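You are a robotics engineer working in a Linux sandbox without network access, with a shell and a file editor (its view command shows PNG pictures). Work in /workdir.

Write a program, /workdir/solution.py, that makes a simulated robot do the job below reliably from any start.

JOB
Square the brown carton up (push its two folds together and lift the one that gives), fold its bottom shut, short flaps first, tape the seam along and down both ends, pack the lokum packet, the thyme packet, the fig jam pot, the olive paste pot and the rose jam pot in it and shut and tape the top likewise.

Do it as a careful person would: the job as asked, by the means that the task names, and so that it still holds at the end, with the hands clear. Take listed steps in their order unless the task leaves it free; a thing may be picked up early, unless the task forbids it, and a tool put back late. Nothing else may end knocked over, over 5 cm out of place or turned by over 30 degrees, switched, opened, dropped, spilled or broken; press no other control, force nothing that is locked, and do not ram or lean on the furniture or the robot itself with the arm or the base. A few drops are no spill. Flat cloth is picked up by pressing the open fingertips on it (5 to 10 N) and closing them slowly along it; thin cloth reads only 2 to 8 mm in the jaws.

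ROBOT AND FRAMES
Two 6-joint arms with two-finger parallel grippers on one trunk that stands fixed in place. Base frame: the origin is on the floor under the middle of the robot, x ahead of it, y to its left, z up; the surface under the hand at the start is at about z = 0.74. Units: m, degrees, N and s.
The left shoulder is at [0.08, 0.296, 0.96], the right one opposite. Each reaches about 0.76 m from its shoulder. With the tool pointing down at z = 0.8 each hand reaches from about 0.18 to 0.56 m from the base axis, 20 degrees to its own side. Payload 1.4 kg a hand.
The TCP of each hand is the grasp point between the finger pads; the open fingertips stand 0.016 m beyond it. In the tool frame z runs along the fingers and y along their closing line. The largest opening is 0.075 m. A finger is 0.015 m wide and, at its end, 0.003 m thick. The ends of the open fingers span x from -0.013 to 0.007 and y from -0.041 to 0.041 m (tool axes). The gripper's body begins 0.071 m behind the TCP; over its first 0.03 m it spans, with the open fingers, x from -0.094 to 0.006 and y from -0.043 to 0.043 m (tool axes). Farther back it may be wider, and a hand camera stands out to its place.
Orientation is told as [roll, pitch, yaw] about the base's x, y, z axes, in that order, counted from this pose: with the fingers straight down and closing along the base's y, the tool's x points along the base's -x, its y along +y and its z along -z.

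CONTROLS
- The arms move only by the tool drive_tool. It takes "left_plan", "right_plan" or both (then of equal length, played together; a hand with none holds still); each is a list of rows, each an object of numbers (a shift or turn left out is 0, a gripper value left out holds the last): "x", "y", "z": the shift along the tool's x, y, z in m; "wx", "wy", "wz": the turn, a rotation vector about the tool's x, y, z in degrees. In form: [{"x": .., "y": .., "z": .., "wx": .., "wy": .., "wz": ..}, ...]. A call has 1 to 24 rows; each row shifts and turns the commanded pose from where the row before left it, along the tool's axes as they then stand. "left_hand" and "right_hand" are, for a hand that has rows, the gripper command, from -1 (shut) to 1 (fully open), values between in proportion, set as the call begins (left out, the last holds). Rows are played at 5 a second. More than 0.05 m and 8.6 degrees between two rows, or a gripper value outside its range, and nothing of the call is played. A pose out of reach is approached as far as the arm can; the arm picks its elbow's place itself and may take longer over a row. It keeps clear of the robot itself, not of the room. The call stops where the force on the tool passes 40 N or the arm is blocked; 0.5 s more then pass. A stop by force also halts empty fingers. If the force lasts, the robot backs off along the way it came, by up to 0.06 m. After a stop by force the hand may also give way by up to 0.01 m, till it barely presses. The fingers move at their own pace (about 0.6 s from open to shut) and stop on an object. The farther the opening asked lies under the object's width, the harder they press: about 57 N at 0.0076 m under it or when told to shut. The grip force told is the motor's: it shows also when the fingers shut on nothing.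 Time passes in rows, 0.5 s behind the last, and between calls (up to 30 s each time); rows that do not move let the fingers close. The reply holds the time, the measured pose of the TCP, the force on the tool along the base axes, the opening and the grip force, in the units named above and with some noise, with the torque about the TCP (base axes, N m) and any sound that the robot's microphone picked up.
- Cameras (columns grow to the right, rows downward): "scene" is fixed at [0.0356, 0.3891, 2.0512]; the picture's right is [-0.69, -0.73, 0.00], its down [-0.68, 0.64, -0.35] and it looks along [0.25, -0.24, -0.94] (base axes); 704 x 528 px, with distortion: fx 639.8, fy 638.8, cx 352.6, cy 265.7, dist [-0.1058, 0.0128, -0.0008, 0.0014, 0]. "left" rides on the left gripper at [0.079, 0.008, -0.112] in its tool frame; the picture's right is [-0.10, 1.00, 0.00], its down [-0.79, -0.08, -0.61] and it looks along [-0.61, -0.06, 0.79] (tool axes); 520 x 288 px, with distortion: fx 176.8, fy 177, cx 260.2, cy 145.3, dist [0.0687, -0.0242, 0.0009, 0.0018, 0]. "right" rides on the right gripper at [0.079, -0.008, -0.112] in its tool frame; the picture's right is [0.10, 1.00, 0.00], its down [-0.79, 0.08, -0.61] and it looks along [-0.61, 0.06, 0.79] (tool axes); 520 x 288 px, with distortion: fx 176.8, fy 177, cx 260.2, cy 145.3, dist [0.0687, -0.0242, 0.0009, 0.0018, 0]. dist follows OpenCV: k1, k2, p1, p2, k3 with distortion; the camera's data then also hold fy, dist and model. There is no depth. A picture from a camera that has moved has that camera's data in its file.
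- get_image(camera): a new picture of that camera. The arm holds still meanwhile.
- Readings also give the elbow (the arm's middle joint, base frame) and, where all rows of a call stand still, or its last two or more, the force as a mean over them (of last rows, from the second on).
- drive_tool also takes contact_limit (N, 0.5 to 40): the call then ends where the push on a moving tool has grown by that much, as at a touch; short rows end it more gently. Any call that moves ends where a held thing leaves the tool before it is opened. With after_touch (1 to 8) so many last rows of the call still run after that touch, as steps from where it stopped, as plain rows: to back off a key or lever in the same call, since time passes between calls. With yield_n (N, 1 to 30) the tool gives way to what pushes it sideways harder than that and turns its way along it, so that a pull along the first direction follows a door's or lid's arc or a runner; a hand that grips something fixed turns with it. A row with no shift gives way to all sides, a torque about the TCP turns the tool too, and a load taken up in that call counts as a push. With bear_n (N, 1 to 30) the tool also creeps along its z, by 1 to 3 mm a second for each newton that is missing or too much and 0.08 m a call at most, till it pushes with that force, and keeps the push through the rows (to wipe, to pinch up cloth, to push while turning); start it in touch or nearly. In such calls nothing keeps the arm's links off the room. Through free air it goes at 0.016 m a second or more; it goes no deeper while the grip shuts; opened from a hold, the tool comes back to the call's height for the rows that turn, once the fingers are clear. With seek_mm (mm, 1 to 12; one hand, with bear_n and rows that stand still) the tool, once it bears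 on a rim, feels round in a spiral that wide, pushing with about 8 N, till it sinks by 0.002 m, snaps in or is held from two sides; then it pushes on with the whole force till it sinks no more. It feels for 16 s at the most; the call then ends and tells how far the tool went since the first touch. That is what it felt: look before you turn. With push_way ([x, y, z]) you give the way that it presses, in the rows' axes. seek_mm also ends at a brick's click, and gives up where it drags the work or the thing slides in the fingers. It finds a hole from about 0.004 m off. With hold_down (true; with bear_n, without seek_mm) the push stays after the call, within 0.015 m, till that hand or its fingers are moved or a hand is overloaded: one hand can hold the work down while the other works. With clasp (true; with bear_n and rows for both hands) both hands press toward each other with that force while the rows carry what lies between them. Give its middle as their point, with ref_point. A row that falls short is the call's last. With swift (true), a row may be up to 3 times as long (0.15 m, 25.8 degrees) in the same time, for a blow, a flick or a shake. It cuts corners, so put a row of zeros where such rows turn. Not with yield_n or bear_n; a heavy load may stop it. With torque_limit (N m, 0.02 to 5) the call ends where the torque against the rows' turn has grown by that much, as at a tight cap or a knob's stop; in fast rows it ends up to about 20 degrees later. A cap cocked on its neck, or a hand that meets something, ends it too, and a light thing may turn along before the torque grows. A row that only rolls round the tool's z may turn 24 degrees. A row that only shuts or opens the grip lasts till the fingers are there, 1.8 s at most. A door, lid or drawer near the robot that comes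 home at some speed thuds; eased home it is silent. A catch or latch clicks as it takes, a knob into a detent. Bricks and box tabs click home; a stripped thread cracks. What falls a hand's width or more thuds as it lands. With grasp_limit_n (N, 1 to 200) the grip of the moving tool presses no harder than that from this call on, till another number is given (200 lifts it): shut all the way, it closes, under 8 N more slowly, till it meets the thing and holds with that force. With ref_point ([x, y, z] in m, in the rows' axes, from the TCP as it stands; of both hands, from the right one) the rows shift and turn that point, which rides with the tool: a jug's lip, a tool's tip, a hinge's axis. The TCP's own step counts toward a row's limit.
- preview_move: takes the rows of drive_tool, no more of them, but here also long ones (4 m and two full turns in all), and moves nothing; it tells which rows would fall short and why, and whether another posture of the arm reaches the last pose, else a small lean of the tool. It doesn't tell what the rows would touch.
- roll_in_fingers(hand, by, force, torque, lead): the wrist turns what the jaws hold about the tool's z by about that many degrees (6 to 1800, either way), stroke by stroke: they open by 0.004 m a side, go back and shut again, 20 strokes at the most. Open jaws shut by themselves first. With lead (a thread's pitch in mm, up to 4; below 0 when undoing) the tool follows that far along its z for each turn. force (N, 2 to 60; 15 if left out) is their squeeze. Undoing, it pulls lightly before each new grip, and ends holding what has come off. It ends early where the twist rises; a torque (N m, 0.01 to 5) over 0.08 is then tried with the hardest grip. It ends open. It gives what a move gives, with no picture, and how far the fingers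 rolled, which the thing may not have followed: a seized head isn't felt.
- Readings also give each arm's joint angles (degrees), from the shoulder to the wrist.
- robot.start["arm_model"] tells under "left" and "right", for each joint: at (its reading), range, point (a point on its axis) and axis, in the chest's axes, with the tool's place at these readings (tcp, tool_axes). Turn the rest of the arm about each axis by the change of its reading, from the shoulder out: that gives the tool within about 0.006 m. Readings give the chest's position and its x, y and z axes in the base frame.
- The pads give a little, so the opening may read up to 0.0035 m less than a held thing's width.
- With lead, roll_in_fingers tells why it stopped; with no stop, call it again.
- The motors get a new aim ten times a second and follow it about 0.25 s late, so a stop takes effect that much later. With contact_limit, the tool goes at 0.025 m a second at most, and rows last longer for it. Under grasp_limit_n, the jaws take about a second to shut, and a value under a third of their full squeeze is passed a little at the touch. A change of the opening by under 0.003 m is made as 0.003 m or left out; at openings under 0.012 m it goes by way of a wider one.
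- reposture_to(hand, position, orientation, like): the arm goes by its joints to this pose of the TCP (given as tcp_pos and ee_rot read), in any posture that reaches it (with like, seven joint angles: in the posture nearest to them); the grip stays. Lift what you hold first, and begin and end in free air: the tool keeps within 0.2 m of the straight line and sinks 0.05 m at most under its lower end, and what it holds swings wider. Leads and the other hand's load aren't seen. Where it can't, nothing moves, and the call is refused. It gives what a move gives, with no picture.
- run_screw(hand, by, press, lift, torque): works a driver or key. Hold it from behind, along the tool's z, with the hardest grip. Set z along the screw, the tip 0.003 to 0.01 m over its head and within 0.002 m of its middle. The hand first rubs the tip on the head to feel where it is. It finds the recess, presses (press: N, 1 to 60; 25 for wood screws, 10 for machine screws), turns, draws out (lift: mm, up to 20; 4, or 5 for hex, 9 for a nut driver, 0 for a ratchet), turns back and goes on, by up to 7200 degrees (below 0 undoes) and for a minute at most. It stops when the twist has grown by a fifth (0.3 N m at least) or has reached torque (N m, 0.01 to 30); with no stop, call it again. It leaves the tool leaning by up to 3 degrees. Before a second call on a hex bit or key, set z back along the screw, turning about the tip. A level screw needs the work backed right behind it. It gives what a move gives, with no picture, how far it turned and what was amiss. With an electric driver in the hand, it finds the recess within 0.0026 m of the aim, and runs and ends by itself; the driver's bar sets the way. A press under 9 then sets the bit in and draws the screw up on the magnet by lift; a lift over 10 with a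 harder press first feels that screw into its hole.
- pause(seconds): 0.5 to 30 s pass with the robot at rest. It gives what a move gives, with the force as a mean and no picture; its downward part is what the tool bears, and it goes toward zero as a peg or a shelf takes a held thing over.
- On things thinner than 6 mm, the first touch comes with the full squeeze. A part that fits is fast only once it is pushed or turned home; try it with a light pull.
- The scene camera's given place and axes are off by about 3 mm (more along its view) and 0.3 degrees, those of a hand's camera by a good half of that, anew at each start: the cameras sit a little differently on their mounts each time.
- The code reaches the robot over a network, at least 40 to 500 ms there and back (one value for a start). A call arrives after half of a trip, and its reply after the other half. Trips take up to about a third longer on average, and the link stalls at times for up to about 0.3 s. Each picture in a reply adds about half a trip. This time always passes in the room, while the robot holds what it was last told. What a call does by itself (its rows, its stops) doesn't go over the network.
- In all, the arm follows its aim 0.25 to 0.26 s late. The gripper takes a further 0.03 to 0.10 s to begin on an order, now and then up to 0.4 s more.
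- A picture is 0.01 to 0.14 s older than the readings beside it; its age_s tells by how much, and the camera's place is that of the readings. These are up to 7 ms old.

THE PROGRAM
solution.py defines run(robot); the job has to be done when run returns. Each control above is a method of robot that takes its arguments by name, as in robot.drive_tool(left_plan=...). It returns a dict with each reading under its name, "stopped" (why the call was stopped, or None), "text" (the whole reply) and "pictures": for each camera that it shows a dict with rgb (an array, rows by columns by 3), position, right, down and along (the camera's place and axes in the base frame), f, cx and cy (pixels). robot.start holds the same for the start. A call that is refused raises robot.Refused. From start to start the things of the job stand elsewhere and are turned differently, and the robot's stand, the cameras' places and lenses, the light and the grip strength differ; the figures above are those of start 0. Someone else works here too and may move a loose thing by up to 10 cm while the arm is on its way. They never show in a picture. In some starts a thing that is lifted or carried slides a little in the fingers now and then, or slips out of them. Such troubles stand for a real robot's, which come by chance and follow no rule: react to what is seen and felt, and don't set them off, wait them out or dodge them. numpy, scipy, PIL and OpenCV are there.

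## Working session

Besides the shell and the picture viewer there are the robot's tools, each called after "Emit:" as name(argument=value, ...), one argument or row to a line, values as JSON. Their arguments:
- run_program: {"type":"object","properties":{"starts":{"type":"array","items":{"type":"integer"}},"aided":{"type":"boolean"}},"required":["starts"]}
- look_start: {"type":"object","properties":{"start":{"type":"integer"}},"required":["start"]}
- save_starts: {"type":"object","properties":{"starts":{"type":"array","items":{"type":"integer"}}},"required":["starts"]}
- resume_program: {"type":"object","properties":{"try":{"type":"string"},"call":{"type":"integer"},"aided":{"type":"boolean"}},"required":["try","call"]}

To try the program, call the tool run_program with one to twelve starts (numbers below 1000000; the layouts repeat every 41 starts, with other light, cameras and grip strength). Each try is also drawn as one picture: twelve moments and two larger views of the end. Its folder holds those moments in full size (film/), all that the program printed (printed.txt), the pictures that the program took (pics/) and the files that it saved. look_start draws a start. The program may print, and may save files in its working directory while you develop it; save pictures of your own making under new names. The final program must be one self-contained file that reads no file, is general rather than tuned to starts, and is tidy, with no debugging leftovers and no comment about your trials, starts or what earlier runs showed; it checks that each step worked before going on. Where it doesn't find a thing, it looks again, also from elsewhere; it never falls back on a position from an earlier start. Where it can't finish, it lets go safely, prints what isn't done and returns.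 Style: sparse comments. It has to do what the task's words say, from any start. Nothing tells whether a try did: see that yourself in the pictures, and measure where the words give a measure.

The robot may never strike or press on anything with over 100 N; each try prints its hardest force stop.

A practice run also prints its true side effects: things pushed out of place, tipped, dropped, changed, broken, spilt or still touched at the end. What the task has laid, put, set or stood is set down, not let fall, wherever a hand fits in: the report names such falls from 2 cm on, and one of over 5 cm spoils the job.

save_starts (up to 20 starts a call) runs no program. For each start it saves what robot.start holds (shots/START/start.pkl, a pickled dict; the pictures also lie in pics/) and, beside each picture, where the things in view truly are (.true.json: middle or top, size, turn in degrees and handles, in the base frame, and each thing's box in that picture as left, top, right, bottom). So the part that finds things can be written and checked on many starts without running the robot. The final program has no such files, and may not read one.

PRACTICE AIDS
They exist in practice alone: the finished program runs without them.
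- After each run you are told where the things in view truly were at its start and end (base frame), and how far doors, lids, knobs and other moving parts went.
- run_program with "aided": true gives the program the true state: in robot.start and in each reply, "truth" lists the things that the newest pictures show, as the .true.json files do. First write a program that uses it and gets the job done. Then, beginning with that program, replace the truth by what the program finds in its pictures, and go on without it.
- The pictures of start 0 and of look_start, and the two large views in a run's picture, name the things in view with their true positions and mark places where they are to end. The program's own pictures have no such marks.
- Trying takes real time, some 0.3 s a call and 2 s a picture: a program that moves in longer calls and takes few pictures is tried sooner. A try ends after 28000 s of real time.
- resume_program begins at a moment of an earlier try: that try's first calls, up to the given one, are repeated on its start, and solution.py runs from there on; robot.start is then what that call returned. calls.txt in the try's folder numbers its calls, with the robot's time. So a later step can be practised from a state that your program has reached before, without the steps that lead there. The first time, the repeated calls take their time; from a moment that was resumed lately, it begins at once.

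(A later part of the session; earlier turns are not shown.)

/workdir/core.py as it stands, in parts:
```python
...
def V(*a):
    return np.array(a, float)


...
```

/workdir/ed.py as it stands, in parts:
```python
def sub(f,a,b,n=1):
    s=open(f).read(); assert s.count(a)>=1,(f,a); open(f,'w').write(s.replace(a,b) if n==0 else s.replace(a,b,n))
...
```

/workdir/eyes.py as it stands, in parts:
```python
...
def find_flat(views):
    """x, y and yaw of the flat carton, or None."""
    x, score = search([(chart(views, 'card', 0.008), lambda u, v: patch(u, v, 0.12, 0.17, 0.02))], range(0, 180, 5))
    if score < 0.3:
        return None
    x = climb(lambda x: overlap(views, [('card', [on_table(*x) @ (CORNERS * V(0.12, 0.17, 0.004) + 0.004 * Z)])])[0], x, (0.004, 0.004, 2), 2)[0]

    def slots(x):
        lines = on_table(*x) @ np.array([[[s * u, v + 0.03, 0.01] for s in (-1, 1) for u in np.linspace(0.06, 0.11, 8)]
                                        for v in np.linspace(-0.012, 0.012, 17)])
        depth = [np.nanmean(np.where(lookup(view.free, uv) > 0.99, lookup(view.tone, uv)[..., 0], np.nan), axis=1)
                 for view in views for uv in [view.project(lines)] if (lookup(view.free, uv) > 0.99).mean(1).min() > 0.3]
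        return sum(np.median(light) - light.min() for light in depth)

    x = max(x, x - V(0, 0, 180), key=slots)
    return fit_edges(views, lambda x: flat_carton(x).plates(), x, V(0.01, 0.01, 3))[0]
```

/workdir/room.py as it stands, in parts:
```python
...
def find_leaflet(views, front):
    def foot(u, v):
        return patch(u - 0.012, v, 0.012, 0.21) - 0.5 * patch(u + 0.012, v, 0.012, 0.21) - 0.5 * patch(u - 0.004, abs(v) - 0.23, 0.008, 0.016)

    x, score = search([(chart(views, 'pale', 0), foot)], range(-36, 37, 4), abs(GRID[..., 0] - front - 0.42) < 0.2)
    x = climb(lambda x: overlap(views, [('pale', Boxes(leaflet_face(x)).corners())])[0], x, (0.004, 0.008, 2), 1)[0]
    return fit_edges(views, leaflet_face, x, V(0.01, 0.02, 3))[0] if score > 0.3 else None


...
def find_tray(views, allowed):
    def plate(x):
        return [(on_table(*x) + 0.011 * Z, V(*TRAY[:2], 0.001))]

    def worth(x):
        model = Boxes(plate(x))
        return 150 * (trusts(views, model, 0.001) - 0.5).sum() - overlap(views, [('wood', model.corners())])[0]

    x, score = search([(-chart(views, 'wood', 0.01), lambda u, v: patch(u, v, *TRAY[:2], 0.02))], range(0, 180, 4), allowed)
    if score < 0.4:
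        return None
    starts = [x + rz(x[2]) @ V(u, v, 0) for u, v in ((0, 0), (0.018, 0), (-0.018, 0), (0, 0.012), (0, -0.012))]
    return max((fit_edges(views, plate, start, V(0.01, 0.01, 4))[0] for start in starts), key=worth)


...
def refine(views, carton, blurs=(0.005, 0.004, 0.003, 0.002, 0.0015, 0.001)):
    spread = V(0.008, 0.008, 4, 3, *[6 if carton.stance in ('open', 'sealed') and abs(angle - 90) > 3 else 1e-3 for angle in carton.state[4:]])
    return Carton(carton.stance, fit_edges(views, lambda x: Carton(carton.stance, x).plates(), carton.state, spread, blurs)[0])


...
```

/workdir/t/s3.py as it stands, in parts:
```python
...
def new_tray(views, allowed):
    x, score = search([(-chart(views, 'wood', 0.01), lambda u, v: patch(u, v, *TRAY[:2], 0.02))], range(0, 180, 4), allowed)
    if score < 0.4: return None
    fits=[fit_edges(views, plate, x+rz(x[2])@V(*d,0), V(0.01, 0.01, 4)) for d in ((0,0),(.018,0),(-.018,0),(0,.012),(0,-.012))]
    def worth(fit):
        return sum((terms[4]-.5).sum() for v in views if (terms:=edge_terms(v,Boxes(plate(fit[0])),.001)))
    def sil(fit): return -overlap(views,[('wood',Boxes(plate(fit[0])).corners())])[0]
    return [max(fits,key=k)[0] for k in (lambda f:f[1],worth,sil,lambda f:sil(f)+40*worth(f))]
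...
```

```bash
cd /workdir && cat devjob.py harness.py lq.sh build.py ed.py pn.py
```

```text
from harness import *
import carton_old as O, inspect
def who(): return '/'.join(f.function for f in inspect.stack(0)[::-1] if f.filename.endswith(('steps.py','table.py')) and f.function[0]!='<')
def true_carton(job,pred,fresh=None):
    T={k[13:]:t for k,t in job.robot.truth.items() if k.startswith('brown carton') and (fresh is None or t['n']>=fresh)}
    c=job.old; pts={}
    for k,t in T.items():
        w=k.split()
        if not w: pts['front']=t['centre']
        elif w[-1]=='wall': pts[w[0]]=t['centre']; c.angle=180-t['now'] if w[0]=='back' else t['now']
        elif w[-1]=='flap': pts[w[0],w[1]]=t['centre']; c.flaps[w[0],w[1]]=t['now']
    if len(pts)<3: return None
    P=O.Carton(Pose(),c.angle,c.flaps).plates(); A=np.array([P[k][0].p for k in pts]); B=np.array(list(pts.values()))
    R=Rotation.align_vectors(B-B.mean(0),A-A.mean(0))[0].as_matrix(); c.pose=Pose(B.mean(0)-R@A.mean(0),R); s=R[2,1]
    job.tilt=np.degrees(np.arccos(min(1,abs(s if abs(s)>.7 else R[2,2])))); job.high=c.pose.p[2]
    if abs(s)<.7 and abs(R[2,0])>.7:
        job.tilt=np.degrees(np.arccos(abs(R[2,0]))); return Carton('tipped',[*c.pose.p[:2],pred.place[2]+wrap(heading(R[:,1])-90-pred.place[2],180),c.angle,90,90,90,90])
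    if abs(s)<.7: return Carton('lying',[*c.pose.p[:2],pred.place[2]+wrap(heading(R[:,1])-pred.place[2]),c.angle,0,0,0,0])
    end='top' if s>0 else 'bottom'
    new=Carton('sealed' if s>0 else 'open',[*c.pose.p[:2],pred.place[2]+wrap(heading(R[:,0])+90-pred.place[2],180),180-c.angle if s>0 else c.angle,0,0,0,0])
    P=c.plates(); return new.but(**{w:c.flaps[min(O.WALLS,key=lambda o:np.linalg.norm((P[o][0].p-new.hinge(w).p)[:2])),end] for w in WALLS})
def cs(c): return '-' if c is None else f"{c.stance[0]}{xyw(c.place)} {c.angle:.0f}"+('' if c.stance=='lying' else ' '+','.join(f'{a:.0f}' for a in c.flaps.values()))
def true_place(job,name):
    t=job.robot.truth.get({'tray':'cream gift tray','tape gun':'red tape gun'}.get(name,name))
    return t and 'centre' in t and (V(*t['centre'][:2],t['yaw']),t['n'])
_choose=Worker.choose
def choose(s,hand,options,aims,width=0,space=None,**k):
    r=_choose(s,hand,options,aims,width,space,**k)
    if r is None and inspect.stack(0)[1].function=='approach':
        space=space or s.space(skip=['carton']); o=max(options,key=lambda o:s.margin(hand,aims(o),width,space)); out=[]
        for a in aims(o):
            c=space.clearance(s.balls(hand,pose_of(a),width)); c[FINGERTIPS]=9; out.append((round(s.arms[hand].room(pose_of(a))),mm(c.min()),int(c.argmin())))
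        w=min(aims(o),key=lambda a:s.arms[hand].room(pose_of(a))); msg=f'choose {o} {out} {s.arms[hand].solve(pose_of(w)).round()}'; log(msg)
        if isinstance(s,Dry): print('  ',msg)
    return r
def cmd_gap(s):
    B={h:arm_balls(Arm(h),solve(h,a.sent)[0],hand_balls(a.width)) for h,a in s.arms.items()}
    L,R=B['left'],B['right']; d=np.linalg.norm(L[:,None,:3]-R[:,:3],axis=2)-L[:,None,3]-R[:,3]
    return (mm(d.min()),*map(int,np.unravel_index(d.argmin(),d.shape)))
Worker.choose=choose
SEED=0
class Dev(Job):
    crutch=False
    def __init__(s,robot):
        super().__init__(robot); s.old=O.Carton(Pose())
    def see(s,*cameras,loose=()):
        pred=s.carton; n0=s.robot.n+1; views=s.views(*cameras); true=true_carton(s,pred,n0)
        found=find_carton(views,[pred,*s.or_else],loose); SEES.append(dict(ns=[v.n for v in views],pred=(pred.stance,pred.state),true=true and (true.stance,true.state),loose=loose,who=who(),or_else=[(c.stance,c.state) for c in s.or_else]))
        if found is None:
            log('see BAD none',who().split('/')[-1],cs(true),'pred',cs(pred))
            if not (s.crutch and true): raise Trouble('the carton is not as expected')
        s.carton,s.or_else=found or true,[]
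        if true is None: return log('see',who().split('/')[-1],cs(s.carton),'no truth')
        d=s.carton.state-true.state; bad=np.hypot(*d[:2])>.012 or (abs(d[2:])*(np.minimum(s.carton.state,true.state)[2:]<V(999,999,999,78,999,78))>V(4,7,11,14,11,14)).any() or true.stance!=s.carton.stance
        log('see',who().split('/')[-1],cs(true),'err',mm(d[:2]),d[2:4].round(),'BAD '+cs(s.carton) if bad else '',f'tilt {s.tilt:.0f}' if s.tilt>3 else '')
        if bad and s.crutch:
            s.carton=true
    def look_over(s,*a):
        super().look_over(*a); log('over',cs(s.carton),'true',cs(true_carton(s,s.carton,s.robot.n-1)))
    spy=()
    def move(s,hand,*aims,**k):
        r=super().move(hand,*aims,**k); f=inspect.stack(0)[1]
        if f.function in s.spy: s.views('scene'); log('spy',f.lineno,hand,cs(true_carton(s,s.carton,s.robot.n)),'tip',mm(s.carton.frame.inv()@s.arms[hand].tip))
        return r
    drops=()
    def take_good(s,name,*a):
        super().take_good(name,*a)
        if name[:3] not in s.drops or name in s.__dict__.setdefault('dropped',[]): return
        s.dropped.append(name); rng=np.random.default_rng(int(1e4*s.front+1e6*s.rear)+len(s.dropped)+SEED); p0=s.left.aim.pose; space=s.space('left')
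        for k in range(3000):
            p=p0.p+(V(*s.pack_spot[:2],0)-p0.p)*V(1,1,0)*rng.uniform(.1,.75)+V(*rng.normal(0,.02,2),rng.uniform(0,.08))
            a=rng.uniform(0,360); goal=Pose(p,turn(rng.uniform(45,100)*V(cosd(a),sind(a),0))@p0.R)
            if s.margin('left',[goal],.075,space)>12 and p[0]>s.front+.09: break
        s.travel('left',goal); log('DROP',name,mm(p)); s.left.carries=0; s.rig.jaws('left',.075); s.robot.pause(seconds=2); s.left.carries=1
        raise Slipped('dropped on purpose')
    def recover(s):
        super().recover(); log('recovered')
    def approach(s,hand,options,*a,**k):
        r=super().approach(hand,options,*a,**k)
        if len(options)>1: log('opt',who().split('/')[-1],np.round(r,2).tolist())
        return r
    def locate(s,name,hand,*a,**k):
        super().locate(name,hand,*a,**k); t=true_place(s,name)
        if t:
            d=s.places[name]-t[0]; d[2]=0 if 'pot' in name else wrap(d[2],360 if 'gun' in name else 180); bad=np.hypot(*d[:2])>.015 or abs(d[2])>8
            log('loc',name[:5],xyw(t[0]),'err',xyw(d),'BAD' if bad else '','' if t[1]>=s.robot.n-1 else 'old')
            if bad and s.crutch and t[1]>=s.robot.n-1: s.places[name]=t[0]
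        else: log('loc',name[:5],xyw(s.places[name]))
    def follow(s,speed=.04,drag=0,**ways):
        if not (len(s.held['right']) and 'right' in ways): return super().follow(speed,drag,**ways)
        for a in ways['right']:
            super().follow(speed,drag,right=[a]); F=s.carton.frame.inv()
            log('roll',mm(F@a.pose@a.at)[1:],mm(F@s.right.pose@a.at),mm(F.R@s.bias['right'])[1:],(F.R@s.right.aim.force).round(1)[1:],s.rig.reply['text'].count('rip')-s.rig.reply['text'].count('grip'))
    def note(s,*w):
        if w[0]=='sweep':
            F=s.carton.frame.inv()
            return log('swp',w[1],*[f"{h[0]}{mm(F.R@(s.arms[h].tip-a.pose@TIP))}{(F.R@s.arms[h].aim.force).round().astype(int).tolist()}".replace(' ','') for h,a in w[2].items()],'gap',cmd_gap(s))
        if w[0]=='trouble':
            s.views('scene','left','right'); finish()
            return log('RETRY',w[1],'/'.join(f'{f.name}:{f.lineno}' for f in traceback.extract_tb(w[1].__traceback__)[1:]),s.carton and cs(true_carton(s,s.carton,s.robot.n-2)),[(k,mm(t['centre']),t.get('yaw'),t.get('tilt')) for k,t in s.robot.truth.items() if k.endswith(tuple(v[0] for v in s.taken.values())) and 'centre' in t])
        if w[0] in ('chosen','carry'): return log(*w)
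        if w[0] in ('lie','refit'):
            t=s.robot.truth.get(w[1],{}); c=V(*t.get('centre',(0,0,0))); tr=f"true {mm(c)} tilt {t.get('tilt')} yaw {t.get('yaw')} {'' if t.get('n',0)>=s.robot.n-2 else 'old'}"
            if w[0]=='refit': return log('refit',xyw(s.places[w[1]]-c*V(1,1,0)),tr)
            return log('lie',w[1][:5],'spot',mm((w[2]-c)[:2]),w[3],xyw(w[4]-c*V(1,1,0)),round(w[5],2),tr)
        if w[0]=='tips':
            F=s.carton.frame.inv(); s.views('scene'); c=true_carton(s,s.carton,s.robot.n)
            return log('tips',w[1],*[f"{h[0]}{mm(F@a.pose@a.aim.at)}{(F.R@a.felt).round(1).tolist()}".replace(' ','') for h,a in s.arms.items()],cs(c)[:18],round(s.tilt),mm(s.high-TABLE))
        w=[round(1000*float(x),1) if isinstance(x,float) else x for x in w]
        if w[0] in('put','left'):
            s.views('left'); t=s.robot.truth.get(w[1]); w+=[mm(s.carton.frame.inv()@t['centre']),t.get('tilt'),'tip',mm(s.carton.frame.inv()@s.left.pose@HOLD)] if t and 'centre' in t else []
        elif w[0].startswith('gun'):
            s.views('scene','right'); t=s.robot.truth.get('red tape gun'); F=s.carton.frame.inv(); G=s.right.pose@TAPING_GRIP.inv()
            w+=['roller',mm(F@G@ROLLER),'off',t and mm(F.R@(t['centre']-G.p)),cs(true_carton(s,s.carton,s.robot.n-1))]
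        elif w[0] in('crease','hanging'):
            s.views('scene'); w+=[cs(true_carton(s,s.carton,s.robot.n)),round(s.tilt)]
        log('note',*w)
class Dry(Job):
    def __init__(s,robot):
        super().__init__(robot)
        for a in s.arms.values(): a.calibrate(np.r_[0,.5,0,3,0,-1,np.zeros(2),.008,np.zeros(8)]); a.restart()
    def see(s,*a,**k): pass
    def locate(s,*a,**k): pass
    def look_over(s,*a,**k): s.or_else=[]
    def pin(s): super().pin(); return True
STEPS=['look_round','clear_tray','square_up','fold_bottom_shorts','fold_longs','tape','turn_over','pack','fold_top_shorts','fold_longs','tape','put_back']
def play(robot,last=11,cls=Dev):
    resume,first=None,0
    if robot.start['time']>1:
        def gap(f):
            j=pickle.load(open(f,'rb'))[0]
            return max(abs(j.arms[h].q-np.delete(robot.start[h+'_joint angles'],2)).max() for h in SIDE)
        f=min(sorted(glob.glob('/workdir/runs/0[5-9]*/state_[0-9]*.pkl')+glob.glob('/workdir/runs/[1-9]*/state_[0-9]*.pkl'))[::-1][:150],key=gap); assert gap(f)<1.5,(f,gap(f))
        k=f.split('state_')[1][:-4]; resume,first=(f.split('/')[-2],k),int(k)+1
    job=begin(robot,cls,resume); job.or_else=[]; job.taken={}; job.lost={}; job.lies={}
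    if resume: job.plan_spots()
    job.robot.job=job
    if resume: VIEWS[:]=[None]*40
    def go():
        for k in range(first,last+1):
            if k==7:
                for name in SLOTS:
                    try: job.do(partial(job.pack_good,name))
                    except Trouble as e:
                        if not job.drops: raise
                        log('GAVE UP',name,e); job.places.pop(name,None); job.do(job.recover)
            else: job.do(getattr(job,STEPS[k]))
            if k==0:
                for sh,v in zip(SHOTS,VIEWS): sh['pose']=v.pose
                VIEWS[:]=[None]*40; v=None
                log('front',mm(job.front),'rear',mm(job.rear),'flat',xyw(job.carton.place),cs(true_carton(job,job.carton)))
            if cls is Dev: checkpoint(job,k)
            finish()
    guarded(go)
import sys, resource, pickle, glob, time, traceback, re, os
from steps import *
np.set_printoptions(precision=3,suppress=True,linewidth=200)
class Tap:
    """counts calls, logs stops and sounds, keeps the truth"""
    def __init__(s,r): s.r=r; s.n=0; s.start=r.start; s.Refused=r.Refused; s.truth={}; s.t=0; s.note(r.start)
    def note(s,out):
        s.t=out.get('time',s.t)
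        for t in out.get('truth',[]): s.truth[t['name']]=dict(t,n=s.n)
    def __getattr__(s,k):
        if k.startswith('__'): raise AttributeError(k)
        f=getattr(s.r,k)
        def g(**a):
            try: out=f(**a)
            except s.Refused as e: log('REFUSED',k,str(e)[:200]); raise
            s.n+=1; s.note(out)
            if s.__dict__.get('job') and k=='drive_tool':
                for h in s.job.taken: log('  w',h[0],out[h+'_gripper_width'],out[h+'_grip_force'],mm(out[h+'_tcp_pos']),len(a.get(h+'_plan',[])))
            if out.get('stopped'): log('  STOP',out['stopped'][:130])
            ex=[l for l in out.get('text','').split('\n') if l and not l.startswith(('time','left_','right_','chest','left joints','right joints','truth','stopped','stops so','picture','scene','left:','right:'))]
            if ex and k!='get_image': log('  TXT',' | '.join(ex)[:200],*([sys.modules['devjob'].cmd_gap(s.job)] if 'other arm' in ex[0] and s.__dict__.get('job') else []))
            return out
        return g
TAP=[None]
def log(*a):
    with open('log.txt','a') as f: print(f'#{TAP[0].n}',*a,file=f)
def mm(v): return np.round(np.asarray(v)*1000).astype(int).tolist()
def xyw(x): return None if x is None else '(%.0f %.0f %.1f)'%tuple(np.asarray(x)*V(1000,1000,1))
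SHOTS=[]; SEES=[]; VIEWS=[]
_view=Eyes.view
def view(self,camera,picture=None):
    v=_view(self,camera,picture); tap=TAP[0]
    if tap:
        if len(VIEWS)<40: VIEWS.append(v)
        v.n=tap.n; SHOTS.append(dict(n=tap.n,camera=camera,pose=v.pose,joints=v.joints,wood=dict(self.wood),f=v.f,centre=v.centre,lens=v.lens,
            balls=np.vstack([arm_balls(a,a.joints,hand_balls(a.width)) for a in self.rig.arms.values()]),truth={k:t for k,t in tap.truth.items() if t['n']==tap.n}))
    return v
Eyes.view=view
def load_views(run,ns=None):
    d=sorted(glob.glob(f'/workdir/runs/{run}*'))[0]; out=[]
    S=pickle.load(open(d+'/shots.pkl','rb')); F=sorted(glob.glob(d+'/pics/*.png'),key=lambda f:int(os.path.basename(f).split('_')[0]))[-len(S):]
    for s,f in zip(S,F):
        assert s['camera'] in f,(s['n'],f)
        if ns is not None and s['n'] not in ns: continue
        rgb=cv2.imread(f)[...,::-1].copy()
        v=View(s['camera'],dict(rgb=rgb,f=s['f'][0],fy=s['f'][1],cx=s['centre'][0],cy=s['centre'][1],dist=s['lens']),s['pose'],s['balls'],s['wood']); v.joints,v.n,v.truth=s['joints'],s['n'],s['truth']; out.append(v)
    return out
def checkpoint(job,name):
    tap=job.robot; job.robot=job.rig.robot=None; reply,job.rig.reply=job.rig.reply,None; lk,job.lookouts=job.lookouts,None
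    pickle.dump((job,tap.n,tap.truth),open(f'state_{name}.pkl','wb')); job.robot=job.rig.robot=tap; job.rig.reply=reply; job.lookouts=lk
    log(f'== {name} t={tap.t:.0f} cpu={time.process_time():.0f} real={time.time()-T0:.0f} rss={resource.getrusage(0).ru_maxrss//1024}')
def restore(run,name):
    return pickle.load(open(sorted(glob.glob(f'/workdir/runs/{run}*'))[0]+f'/state_{name}.pkl','rb'))
T0=time.time()
def begin(robot,cls,resume=None):
    tap=TAP[0]=Tap(robot)
    if not resume: return cls(tap)
    job,tap.n,tap.truth=restore(*resume); job.__class__=cls; job.robot=job.rig.robot=tap; job.rig.reply=robot.start
    job.lookouts={hand:lookouts(hand,job.eyes.mounts[hand]) for hand in SIDE}
    return job
def finish(): pickle.dump(SHOTS,open('shots.pkl','wb')); pickle.dump(SEES,open('sees.pkl','wb'))
def guarded(f):
    try: f()
    except Exception as e: log('EXC',traceback.format_exc()[-900:]); print('EXC',repr(e)[:100])
    finish()
#!/bin/bash
# lq.sh run [tail]: only what went wrong, then the last lines
for d in runs/$1*; do echo "--- $d $(grep -E '==' $d/log.txt | awk '{printf "%s:%s ",$3,substr($1,2)}') $(grep -E '==' $d/log.txt | tail -1 | cut -d' ' -f4-)"
grep -E 'BAD|STOP|REFUSED|TXT|choose|RETRY' $d/log.txt | grep -v -E 'heard: (rip|snap)(, (rip|snap))*$' | sed 's/err \[/[/; s/  */ /g' | cut -c1-${W:-130} | head -${N:-12}
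if grep -q -E 'EXC|GAVE' $d/log.txt; then echo ...; grep -v -e '^    ' -e Traceback -e '^$' -e ' roll ' -e '  w ' -e 'harness.py' -e 'devjob.py' -e 'heard: rip$' $d/log.txt | tail -${2:-8} | sed 's/err \[/[/; s/  */ /g; s/ File "\/workdir\// /; s/", line / /' | cut -c1-${W:-130}; fi; done
"""python build.py [out]: joins the modules into one file"""
import re,sys
out=[]
for m in 'core carton plan sight eyes room work table steps'.split():
    s=open(f'/workdir/{m}.py').read()
    s=re.sub(r'^from \w+ import \*\n+','',s)
    s=re.sub(r'\n    def note\(self, \*words\):\n        pass\n','',s)
    s=re.sub(r'^ *(self\.note\(|hs = |hs\.append).*\n','',s,flags=re.M)
    out.append(s.strip('\n'))
head='"""Squares a flat carton up, tapes its bottom, packs five goods in it and tapes its top."""\n'
s=head+'\n\n\n'.join(out)+'\n'
assert 'note' not in s
open(sys.argv[1] if len(sys.argv)>1 else '/workdir/solution.py','w').write(s); compile(s,'s','exec'); print(len(s.split('\n')),'lines')
def sub(f,a,b,n=1):
    s=open(f).read(); assert s.count(a)>=1,(f,a); open(f,'w').write(s.replace(a,b) if n==0 else s.replace(a,b,n))
def between(f,a,b,new):
    s=open(f).read(); i=s.index(a); j=s.index(b,i+1) if b else len(s); open(f,'w').write(s[:i]+new+s[j:])
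# pn.py run cols width n1 n2:crop ... : pictures by CALL number
import sys,glob,os,pickle,cv2,numpy as np
sys.path.insert(0,'/workdir'); import harness
from dev import save,sheet
d=sorted(glob.glob(f'/workdir/runs/{sys.argv[1]}*'))[0]; S=pickle.load(open(d+'/shots.pkl','rb')); F=sorted(glob.glob(d+'/pics/*.png'),key=lambda f:int(os.path.basename(f).split('_')[0]))[-len(S):]
ims=[]
for a in sys.argv[4:]:
    n,_,c=a.partition(':')
    if n[0]=='f': f=sorted(glob.glob(f'{d}/film/{n[1:]}*.png'))[0]; cam='scene'
    else: k=min(range(len(S)),key=lambda k:abs(S[k]['n']-int(n))); f=F[k]; cam=S[k]['camera']; n=str(S[k]['n'])+cam[0]
    im=cv2.imread(f)[...,::-1]
    if cam!='scene': im=im[::-1,::-1]
    if c=='c': c='330,130,570,330' if cam=='scene' else '100,60,420,288'
    if c: x0,y0,x1,y1=map(int,c.split(',')); im=im[y0:y1,x0:x1]
    k=float(sys.argv[3])/im.shape[1]; im=cv2.resize(np.ascontiguousarray(im),None,fx=k,fy=k,interpolation=cv2.INTER_CUBIC if k>1 else cv2.INTER_AREA)
    im=(255*(im/255.)**.75).astype(np.uint8); cv2.putText(im,n,(4,14),0,.5,(0,255,255),1); ims.append(im)
save('/workdir/v/a.png',sheet(ims,int(sys.argv[2])))
```

```bash
cd /workdir && grep -n "fit_edges" *.py | grep -v '^job\|^fitflat\|^old' && cat > t/e1.py <<'E'
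import sys; sys.path.insert(0,'/workdir')
from ed import *
sub('eyes.py',"V(0.01, 0.01, 3))[0]","V(0.01, 0.01, 3))")
sub('room.py',"V(0.01, 0.02, 3))[0] if","V(0.01, 0.02, 3)) if")
sub('room.py',"V(0.01, 0.01, 4))[0] for","V(0.01, 0.01, 4)) for")
sub('room.py',"spread, blurs)[0])","spread, blurs))")
E
python t/e1.py && grep -n "fit_edges" eyes.py room.py && cat core.py
```

```text
eyes.py:133:    return fit_edges(views, lambda x: flat_carton(x).plates(), x, V(0.01, 0.01, 3))[0]
room.py:42:    return fit_edges(views, leaflet_face, x, V(0.01, 0.02, 3))[0] if score > 0.3 else None
room.py:100:    x = fit_edges(views, box, x, V(0.005, 0.005, 10 * turns + 1e-3), (0.003, 0.002, 0.0015, 0.0015), shape)
room.py:136:    return max((fit_edges(views, plate, start, V(0.01, 0.01, 4))[0] for start in starts), key=worth)
room.py:145:    return Carton(carton.stance, fit_edges(views, lambda x: Carton(carton.stance, x).plates(), carton.state, spread, blurs)[0])
sight.py:214:def fit_edges(views, build, x, spread, blurs=(0.005, 0.004, 0.003, 0.002, 0.0015, 0.001, 0.001), shape=Boxes):
eyes.py:133:    return fit_edges(views, lambda x: flat_carton(x).plates(), x, V(0.01, 0.01, 3))
room.py:42:    return fit_edges(views, leaflet_face, x, V(0.01, 0.02, 3)) if score > 0.3 else None
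room.py:100:    x = fit_edges(views, box, x, V(0.005, 0.005, 10 * turns + 1e-3), (0.003, 0.002, 0.0015, 0.0015), shape)
room.py:136:    return max((fit_edges(views, plate, start, V(0.01, 0.01, 4)) for start in starts), key=worth)
room.py:145:    return Carton(carton.stance, fit_edges(views, lambda x: Carton(carton.stance, x).plates(), carton.state, spread, blurs))
import re
from contextlib import suppress
from functools import lru_cache, partial
from itertools import product

import numpy as np
import cv2
from scipy import ndimage as ndi
from scipy.optimize import minimize
from scipy.spatial.transform import Rotation

X, Y, Z = np.eye(3)
TABLE = 0.74
SIDE = {'left': 1, 'right': -1}


class Trouble(Exception):
    pass


class Slipped(Trouble):
    pass


def V(*a):
    return np.array(a, float)


def unit(v):
    return np.asarray(v, float) / np.linalg.norm(v)


def sind(a):
    return np.sin(np.radians(a))


def cosd(a):
    return np.cos(np.radians(a))


def wrap(a, period=360):
    return (a + period / 2) % period - period / 2


def heading(v):
    return np.degrees(np.arctan2(v[1], v[0]))


def turn(v):
    return cv2.Rodrigues(np.radians(np.asarray(v, float)))[0]


def turn_of(R):
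    return Rotation.from_matrix(R).as_rotvec(degrees=True)


def rx(a):
    c, s = cosd(a), sind(a)
    return np.array([[1, 0, 0], [0, c, -s], [0, s, c]])


def ry(a):
    c, s = cosd(a), sind(a)
    return np.array([[c, 0, s], [0, 1, 0], [-s, 0, c]])


def rz(a):
    c, s = cosd(a), sind(a)
    return np.array([[c, -s, 0], [s, c, 0], [0, 0, 1]])


def axes(z, x=None, y=None):
    z = unit(z)
    if y is None:
        y = np.cross(z, x)
    y = unit(y - z * np.dot(y, z))
    return np.column_stack([np.cross(y, z), y, z])


class Pose:
    def __init__(self, p=(0, 0, 0), R=np.eye(3)):
        self.p, self.R = np.array(p, float), np.array(R, float)

    def __matmul__(self, other):
        if isinstance(other, Pose):
            return Pose(self.p + self.R @ other.p, self.R @ other.R)
        return np.asarray(other, float) @ self.R.T + self.p

    def __add__(self, shift):
        return Pose(self.p + shift, self.R)

    def __sub__(self, shift):
        return Pose(self.p - shift, self.R)

    @property
    def yaw(self):
        return heading(self.R[:, 0])

    def inv(self):
        return Pose(-self.R.T @ self.p, self.R.T)

    def toward(self, other, t):
        return Pose(self.p + t * (other.p - self.p), self.R @ turn(t * turn_of(self.R.T @ other.R)))

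    def gap(self, other):
        return np.linalg.norm(self.p - other.p), np.linalg.norm(turn_of(self.R.T @ other.R))


# ---------------------------------------------------------------- arms

DOWN = np.diag([-1.0, 1.0, -1.0])
TIP = V(-0.003, 0, 0.016)
WRIST_TO_TCP = V(0.044, 0, 0.1664)
UPPER, FORE = 0.264, V(0.245, 0, 0.06)
LOW, HIGH = V(-148, -88, 2, -88, 2, -118), V(173, 118, 175, 88, 178, 118)
STIFFNESS = V(80, 80, 80, 10, 10, 10)
FRICTION = V(0.35, 0.6, 0.45, 0.42, 0.5, 0.42)
WEIGHTS = V(14.4, 9.6, 4.6, 3.9, 7.8)
FLEX, PLAY, LAG = V(0, 0.045, 0.01, 0.27, 0.25, 0.27), V(0, 0, 0, 0.17, 0.13, 0.1), V(0.15, 0.05, 0, 0, 0.05, 0.04)
# Joint offsets, the base's tilt and shift, and the camera's turn and shift on its mount.
ARM_SPREAD = V(0.7, 1, 1, 4, 2, 2, 0.5, 0.5, 0.012, 0.008, 0.008, 0.17, 0.17, 0.17, 0.002, 0.002, 0.002)


def leaning(azimuth, lean):
    """The tool pointing down and, by the lean, toward the azimuth, with the camera underneath."""
    return rz(azimuth) @ ry(-lean) @ DOWN


def tip_at(p, R, tip=TIP):
    return Pose(p - R @ tip, R)


def chain(hand, q):
    """The tool's pose, and each joint's point and axis."""
    s = SIDE[hand]
    A = rz(-s * q[0])
    base = V(0.06, 0.3 * s, 0.96)
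    shoulder = base + 0.02 * A[:, 0]
    elbow = shoulder + A @ ry(q[1]) @ V(0, 0, UPPER)
    knuckle = elbow + A @ ry(q[1] + q[2] - 90) @ FORE
    B = A @ ry(q[1] + q[2] + q[3] - 180)
    wrist = knuckle - 0.074 * B[:, 2]
    R = B @ rx(s * (q[4] - 90)) @ rz(s * q[5]) @ DOWN
    points = np.array([base, shoulder, elbow, knuckle, wrist, wrist])
    spins = np.array([-s * Z, A[:, 1], A[:, 1], A[:, 1], s * B[:, 0], -s * R[:, 2]])
    return Pose(wrist + R @ WRIST_TO_TCP, R), points, spins


def forward(hand, q):
    return chain(hand, q)[0]


def solve(hand, pose):
    """The joint angles for a pose, and the degrees left to the nearest limit."""
    s = SIDE[hand]
    w = pose.p - pose.R @ WRIST_TO_TCP - V(0.06, 0.3 * s, 0.96)
    swing = heading(w)
    M = rz(-swing) @ pose.R @ DOWN
    pitch = np.degrees(np.arctan2(M[0, 2], M[2, 2]))
    lean = -np.degrees(np.arcsin(np.clip(M[1, 2], -1, 1)))
    roll = np.degrees(np.arctan2(M[1, 0], M[1, 1]))
    r = np.hypot(w[0], w[1]) - 0.02 + 0.074 * sind(pitch)
    h = w[2] + 0.074 * cosd(pitch)
    d, fore = np.hypot(r, h), np.linalg.norm(FORE)

    def corner(a, b, c):
        return np.degrees(np.arccos(np.clip((a * a + b * b - c * c) / (2 * a * b), -1, 1)))

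    elbow = 180 - corner(UPPER, fore, d) + heading(FORE[[0, 2]])
    shoulder = np.degrees(np.arctan2(r, h)) - corner(UPPER, d, fore)
    q = V(-s * swing, shoulder, elbow, wrap(pitch + 180 - shoulder - elbow), 90 + s * lean, s * roll)
    return q, min((q - LOW).min(), (HIGH - q).min(), (0.509 - d) * 500)


def torques(hand, q, force, at=TIP):
    pose, points, spins = chain(hand, q)
    return np.cross(spins, pose @ at - points) @ force


def own_weight(hand, q):
    pose, points, spins = chain(hand, q)
    centres = np.vstack([(points[1:4] + points[2:5]) / 2, points[4], pose @ V(-0.04, 0, -0.09)])
    levers = centres[:, None] - points
    return WEIGHTS @ (np.tri(5, 6, 1) * (spins[:, 1] * levers[..., 0] - spins[:, 0] * levers[..., 1]))


class Aim:
    """A true pose of the tool, with the force that its point `at` is to exert."""

    def __init__(self, pose, force=(0, 0, 0), at=TIP):
        self.pose, self.force, self.at = pose, np.array(force, float), at


class Arm:
    astray, carries = False, 0

    def __init__(self, hand):
        self.hand = hand
        self.errors = np.zeros(len(ARM_SPREAD))
        self.foot = V(0.06, 0.3 * SIDE[hand], 0.96)
        self.base = Pose()
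        self.q = self.load = None
        self.lag = np.zeros(6)
        self.aim = Aim(Pose())

    def calibrate(self, errors):
        self.errors = errors
        self.base = Pose(self.foot + errors[8:11], turn([*errors[6:8], 0])) @ Pose(-self.foot)

    def read(self, reply):
        rot = Rotation.from_euler('xyz', reply[self.hand + '_ee_rot'], degrees=True).as_matrix()
        self.said = Pose(reply[self.hand + '_tcp_pos'], rot @ DOWN)
        q = np.delete(np.array(reply[self.hand + '_joint angles'], float), 2)
        if self.q is not None:
            self.lag = np.clip(self.lag + q - self.q, -LAG, LAG)
        self.q = q
        self.width = reply[self.hand + '_gripper_width']
        self.felt = np.array(reply[self.hand + '_ft_force'])
        self.grips = self.width > 0.001 and reply[self.hand + '_grip_force'] > 3

    def solve(self, pose):
        return solve(self.hand, self.base.inv() @ pose)[0]

    def forward(self, q):
        return self.base @ forward(self.hand, q)

    def effort(self, q, aim):
        """The joints' torques for the aim's force and for what the hand holds."""
        torque = torques(self.hand, q, aim.force, aim.at)
        return torque + torques(self.hand, q, self.load[0] * Z, self.load[1]) if self.load else torque

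    def give(self, q, effort):
        """How far the links stand off the motors under load."""
        torque = own_weight(self.hand, q) - effort
        return FLEX * torque + PLAY * np.tanh(torque / 0.1)

    @property
    def joints(self):
        return self.q + self.errors[:6] - self.lag + self.give(self.q, self.effort(self.q, self.aim))

    @property
    def pose(self):
        return self.forward(self.joints)

    @property
    def tip(self):
        return self.pose @ TIP

    def rebase(self):
        """Takes the present pose as the aim."""
        self.aim = Aim(Pose())
        self.aim = Aim(self.pose)
        self.wanted = self.q.copy()

    def restart(self):
        self.rebase()
        self.sent, self.astray = self.said, False
        self.drag, self.trim = np.zeros((2, 6))

    def lack(self, along=1):
        """The force that the hand still lacks to be at its aim."""
        pose, points, spins = chain(self.hand, self.joints)
        J = np.cross(spins, pose @ self.aim.at - points)
        miss = self.aim.pose @ self.aim.at - self.pose @ self.aim.at
        return np.linalg.solve(J.T @ (J / STIFFNESS[:, None]) + 3e-4 * np.eye(3), miss * along)

    def command(self, aim, wanted, drag):
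        """The motors' pose for an aim: offsets, friction and give are allowed for."""
        true = self.solve(aim.pose)
        effort = self.effort(true, aim)
        q = true - self.errors[:6] - self.give(true, effort)
        drag = np.clip(drag + 2 * (q - wanted), -FRICTION, FRICTION)
        motors = np.clip(q + drag + self.trim + np.degrees(effort / STIFFNESS), LOW + 0.5, HIGH - 0.5)
        motors[2] = max(motors[2], 31)
        return forward(self.hand, motors), q, drag

    def room(self, pose):
        """Degrees left to the nearest limit."""
        q, room = solve(self.hand, self.base.inv() @ pose)
        q = q - self.errors[:6]
        return min(room + 3, (q - LOW).min(), (HIGH - q).min(), (q[2] - 31) / 2)


def row(a, b):
    step = a.inv() @ b
    return dict(zip(('x', 'y', 'z', 'wx', 'wy', 'wz'), map(float, np.r_[step.p, turn_of(step.R)])))


class Rig:
    def __init__(self, robot):
        self.robot = robot
        self.arms = {hand: Arm(hand) for hand in SIDE}
        self.left, self.right = self.arms['left'], self.arms['right']
        self.take(robot.start)
        for arm in self.arms.values():
            arm.restart()

    def take(self, reply):
        self.reply = reply
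        for arm in self.arms.values():
            arm.read(reply)

    def between(self, hand, a, b, t, joints):
        if joints:
            arm = self.arms[hand]
            pose = arm.forward((1 - t) * arm.solve(a.pose) + t * arm.solve(b.pose))
        else:
            pose = a.pose.toward(b.pose, t)
        return Aim(pose, a.force + t * (b.force - a.force), b.at if b.force.any() else a.at)

    def move(self, left=None, right=None, speed=0.15, spin=35, joints=False, wait=0, grip=None, **options):
        """Takes the hands through their aims, both in step. False if the robot stopped short."""
        ways = {hand: [a if isinstance(a, Aim) else Aim(a) for a in (way if isinstance(way, list) else [way])]
                for hand, way in (('left', left), ('right', right)) if way is not None}
        state = {hand: (self.arms[hand].aim, self.arms[hand].sent, self.arms[hand].wanted, self.arms[hand].drag)
                 for hand in ways}
        steps = []
        for k in range(len(next(iter(ways.values())))):
            count = 1
            for hand, way in ways.items():
                shift, angle = state[hand][0].pose.gap(way[k].pose)
                push = np.linalg.norm(state[hand][0].force - way[k].force)
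                count = max(count, int(np.ceil(max(5 * shift / speed, 5 * angle / spin, push / 3) - 1e-6)))
            for _ in range(12):
                now, part = state, []
                for i in range(1, count + 1):
                    new = {}
                    for hand, way in ways.items():
                        aim = self.between(hand, state[hand][0], way[k], i / count, joints)
                        new[hand] = (aim,) + self.arms[hand].command(aim, *now[hand][2:])
                    part.append(({hand: row(now[hand][1], new[hand][1]) for hand in ways}, new))
                    worst = max(max(now[hand][1].gap(new[hand][1]) / V(0.048, 8.4)) for hand in ways)
                    now = new
                    if worst > 1:
                        break
                else:
                    break
                count = int(count * 1.3) + 1
            else:
                raise Trouble('the arm has no way there')
            steps += part
            state = now
        steps += [({hand: {'x': 0.0} for hand in ways}, state)] * wait
        size = int(np.ceil(len(steps) / np.ceil(len(steps) / 24)))
        for first in range(0, len(steps), size):
            part = steps[first:first + size]
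            call = {hand + '_plan': [rows[hand] for rows, _ in part] for hand in ways}
            call.update({hand + '_hand': float(np.clip(width / 0.0375 - 1, -1, 1)) for hand, width in (grip or {}).items()})
            self.take(self.robot.drive_tool(**call, **options))
            if self.reply['stopped']:
                for hand in ways:
                    self.arms[hand].restart()
                if 'left the tool' in self.reply['stopped']:
                    raise Slipped('what the hand held has slipped out')
                return False
            short = re.findall(r'(left|right) hand out of reach\D*(\d+).*?short by ([\d.]+) m and ([\d.]+)', self.reply['text'])
            for hand in ways:
                arm = self.arms[hand]
                for _, played in part[:int(short[0][1])] if short else part:
                    before = arm.sent
                    arm.aim, arm.sent, arm.wanted, arm.drag = played[hand]
                for name, _, shift, angle in short:
                    if name == hand:
                        length, turned = arm.sent.gap(before)
                        arm.sent = arm.sent.toward(before, min(1, (float(shift) + 0.003 * float(angle)) / (length + 0.003 * turned + 1e-9)))
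                        arm.astray = True
            if any(self.arms[hand].width < 0.5 * self.arms[hand].carries for hand in ways):
                raise Slipped('what the hand held has slipped out')
            if short:
                return False
        return True

    def anchor(self, hand):
        """In free air: makes the motors' aim known again after a row fell short."""
        arm = self.arms[hand]
        pose = arm.said
        rot = Rotation.from_matrix(pose.R @ DOWN).as_euler('xyz', degrees=True)
        try:
            self.take(self.robot.reposture_to(hand=hand, position=pose.p.tolist(), orientation=rot.tolist(),
                                              like=np.insert(arm.q, 2, 0).tolist()))
        except self.robot.Refused:
            return
        arm.restart()
        arm.sent = pose

    def jaws(self, hand, width, force=None):
        options = {} if force is None else {'grasp_limit_n': force}
        self.move(**{hand: self.arms[hand].aim}, wait=3 if force is None else 6, grip={hand: width}, **options)
        return self.arms[hand].width

    def settle(self, *hands):
        """In free air: takes out what is left of the joints' error."""
        for hand in hands:
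            arm = self.arms[hand]
            error = arm.wanted - arm.q
            far = np.abs(error) > 0.15
            same = np.sign(error) == np.sign(arm.drag)
            arm.trim = np.clip(arm.trim + np.where(far & same, error, 0.5 * error * far), -1.5, 1.5)
            arm.drag = np.where(far, np.sign(error) * FRICTION, arm.drag)
        self.move(**{hand: self.arms[hand].aim for hand in hands}, wait=1)
```

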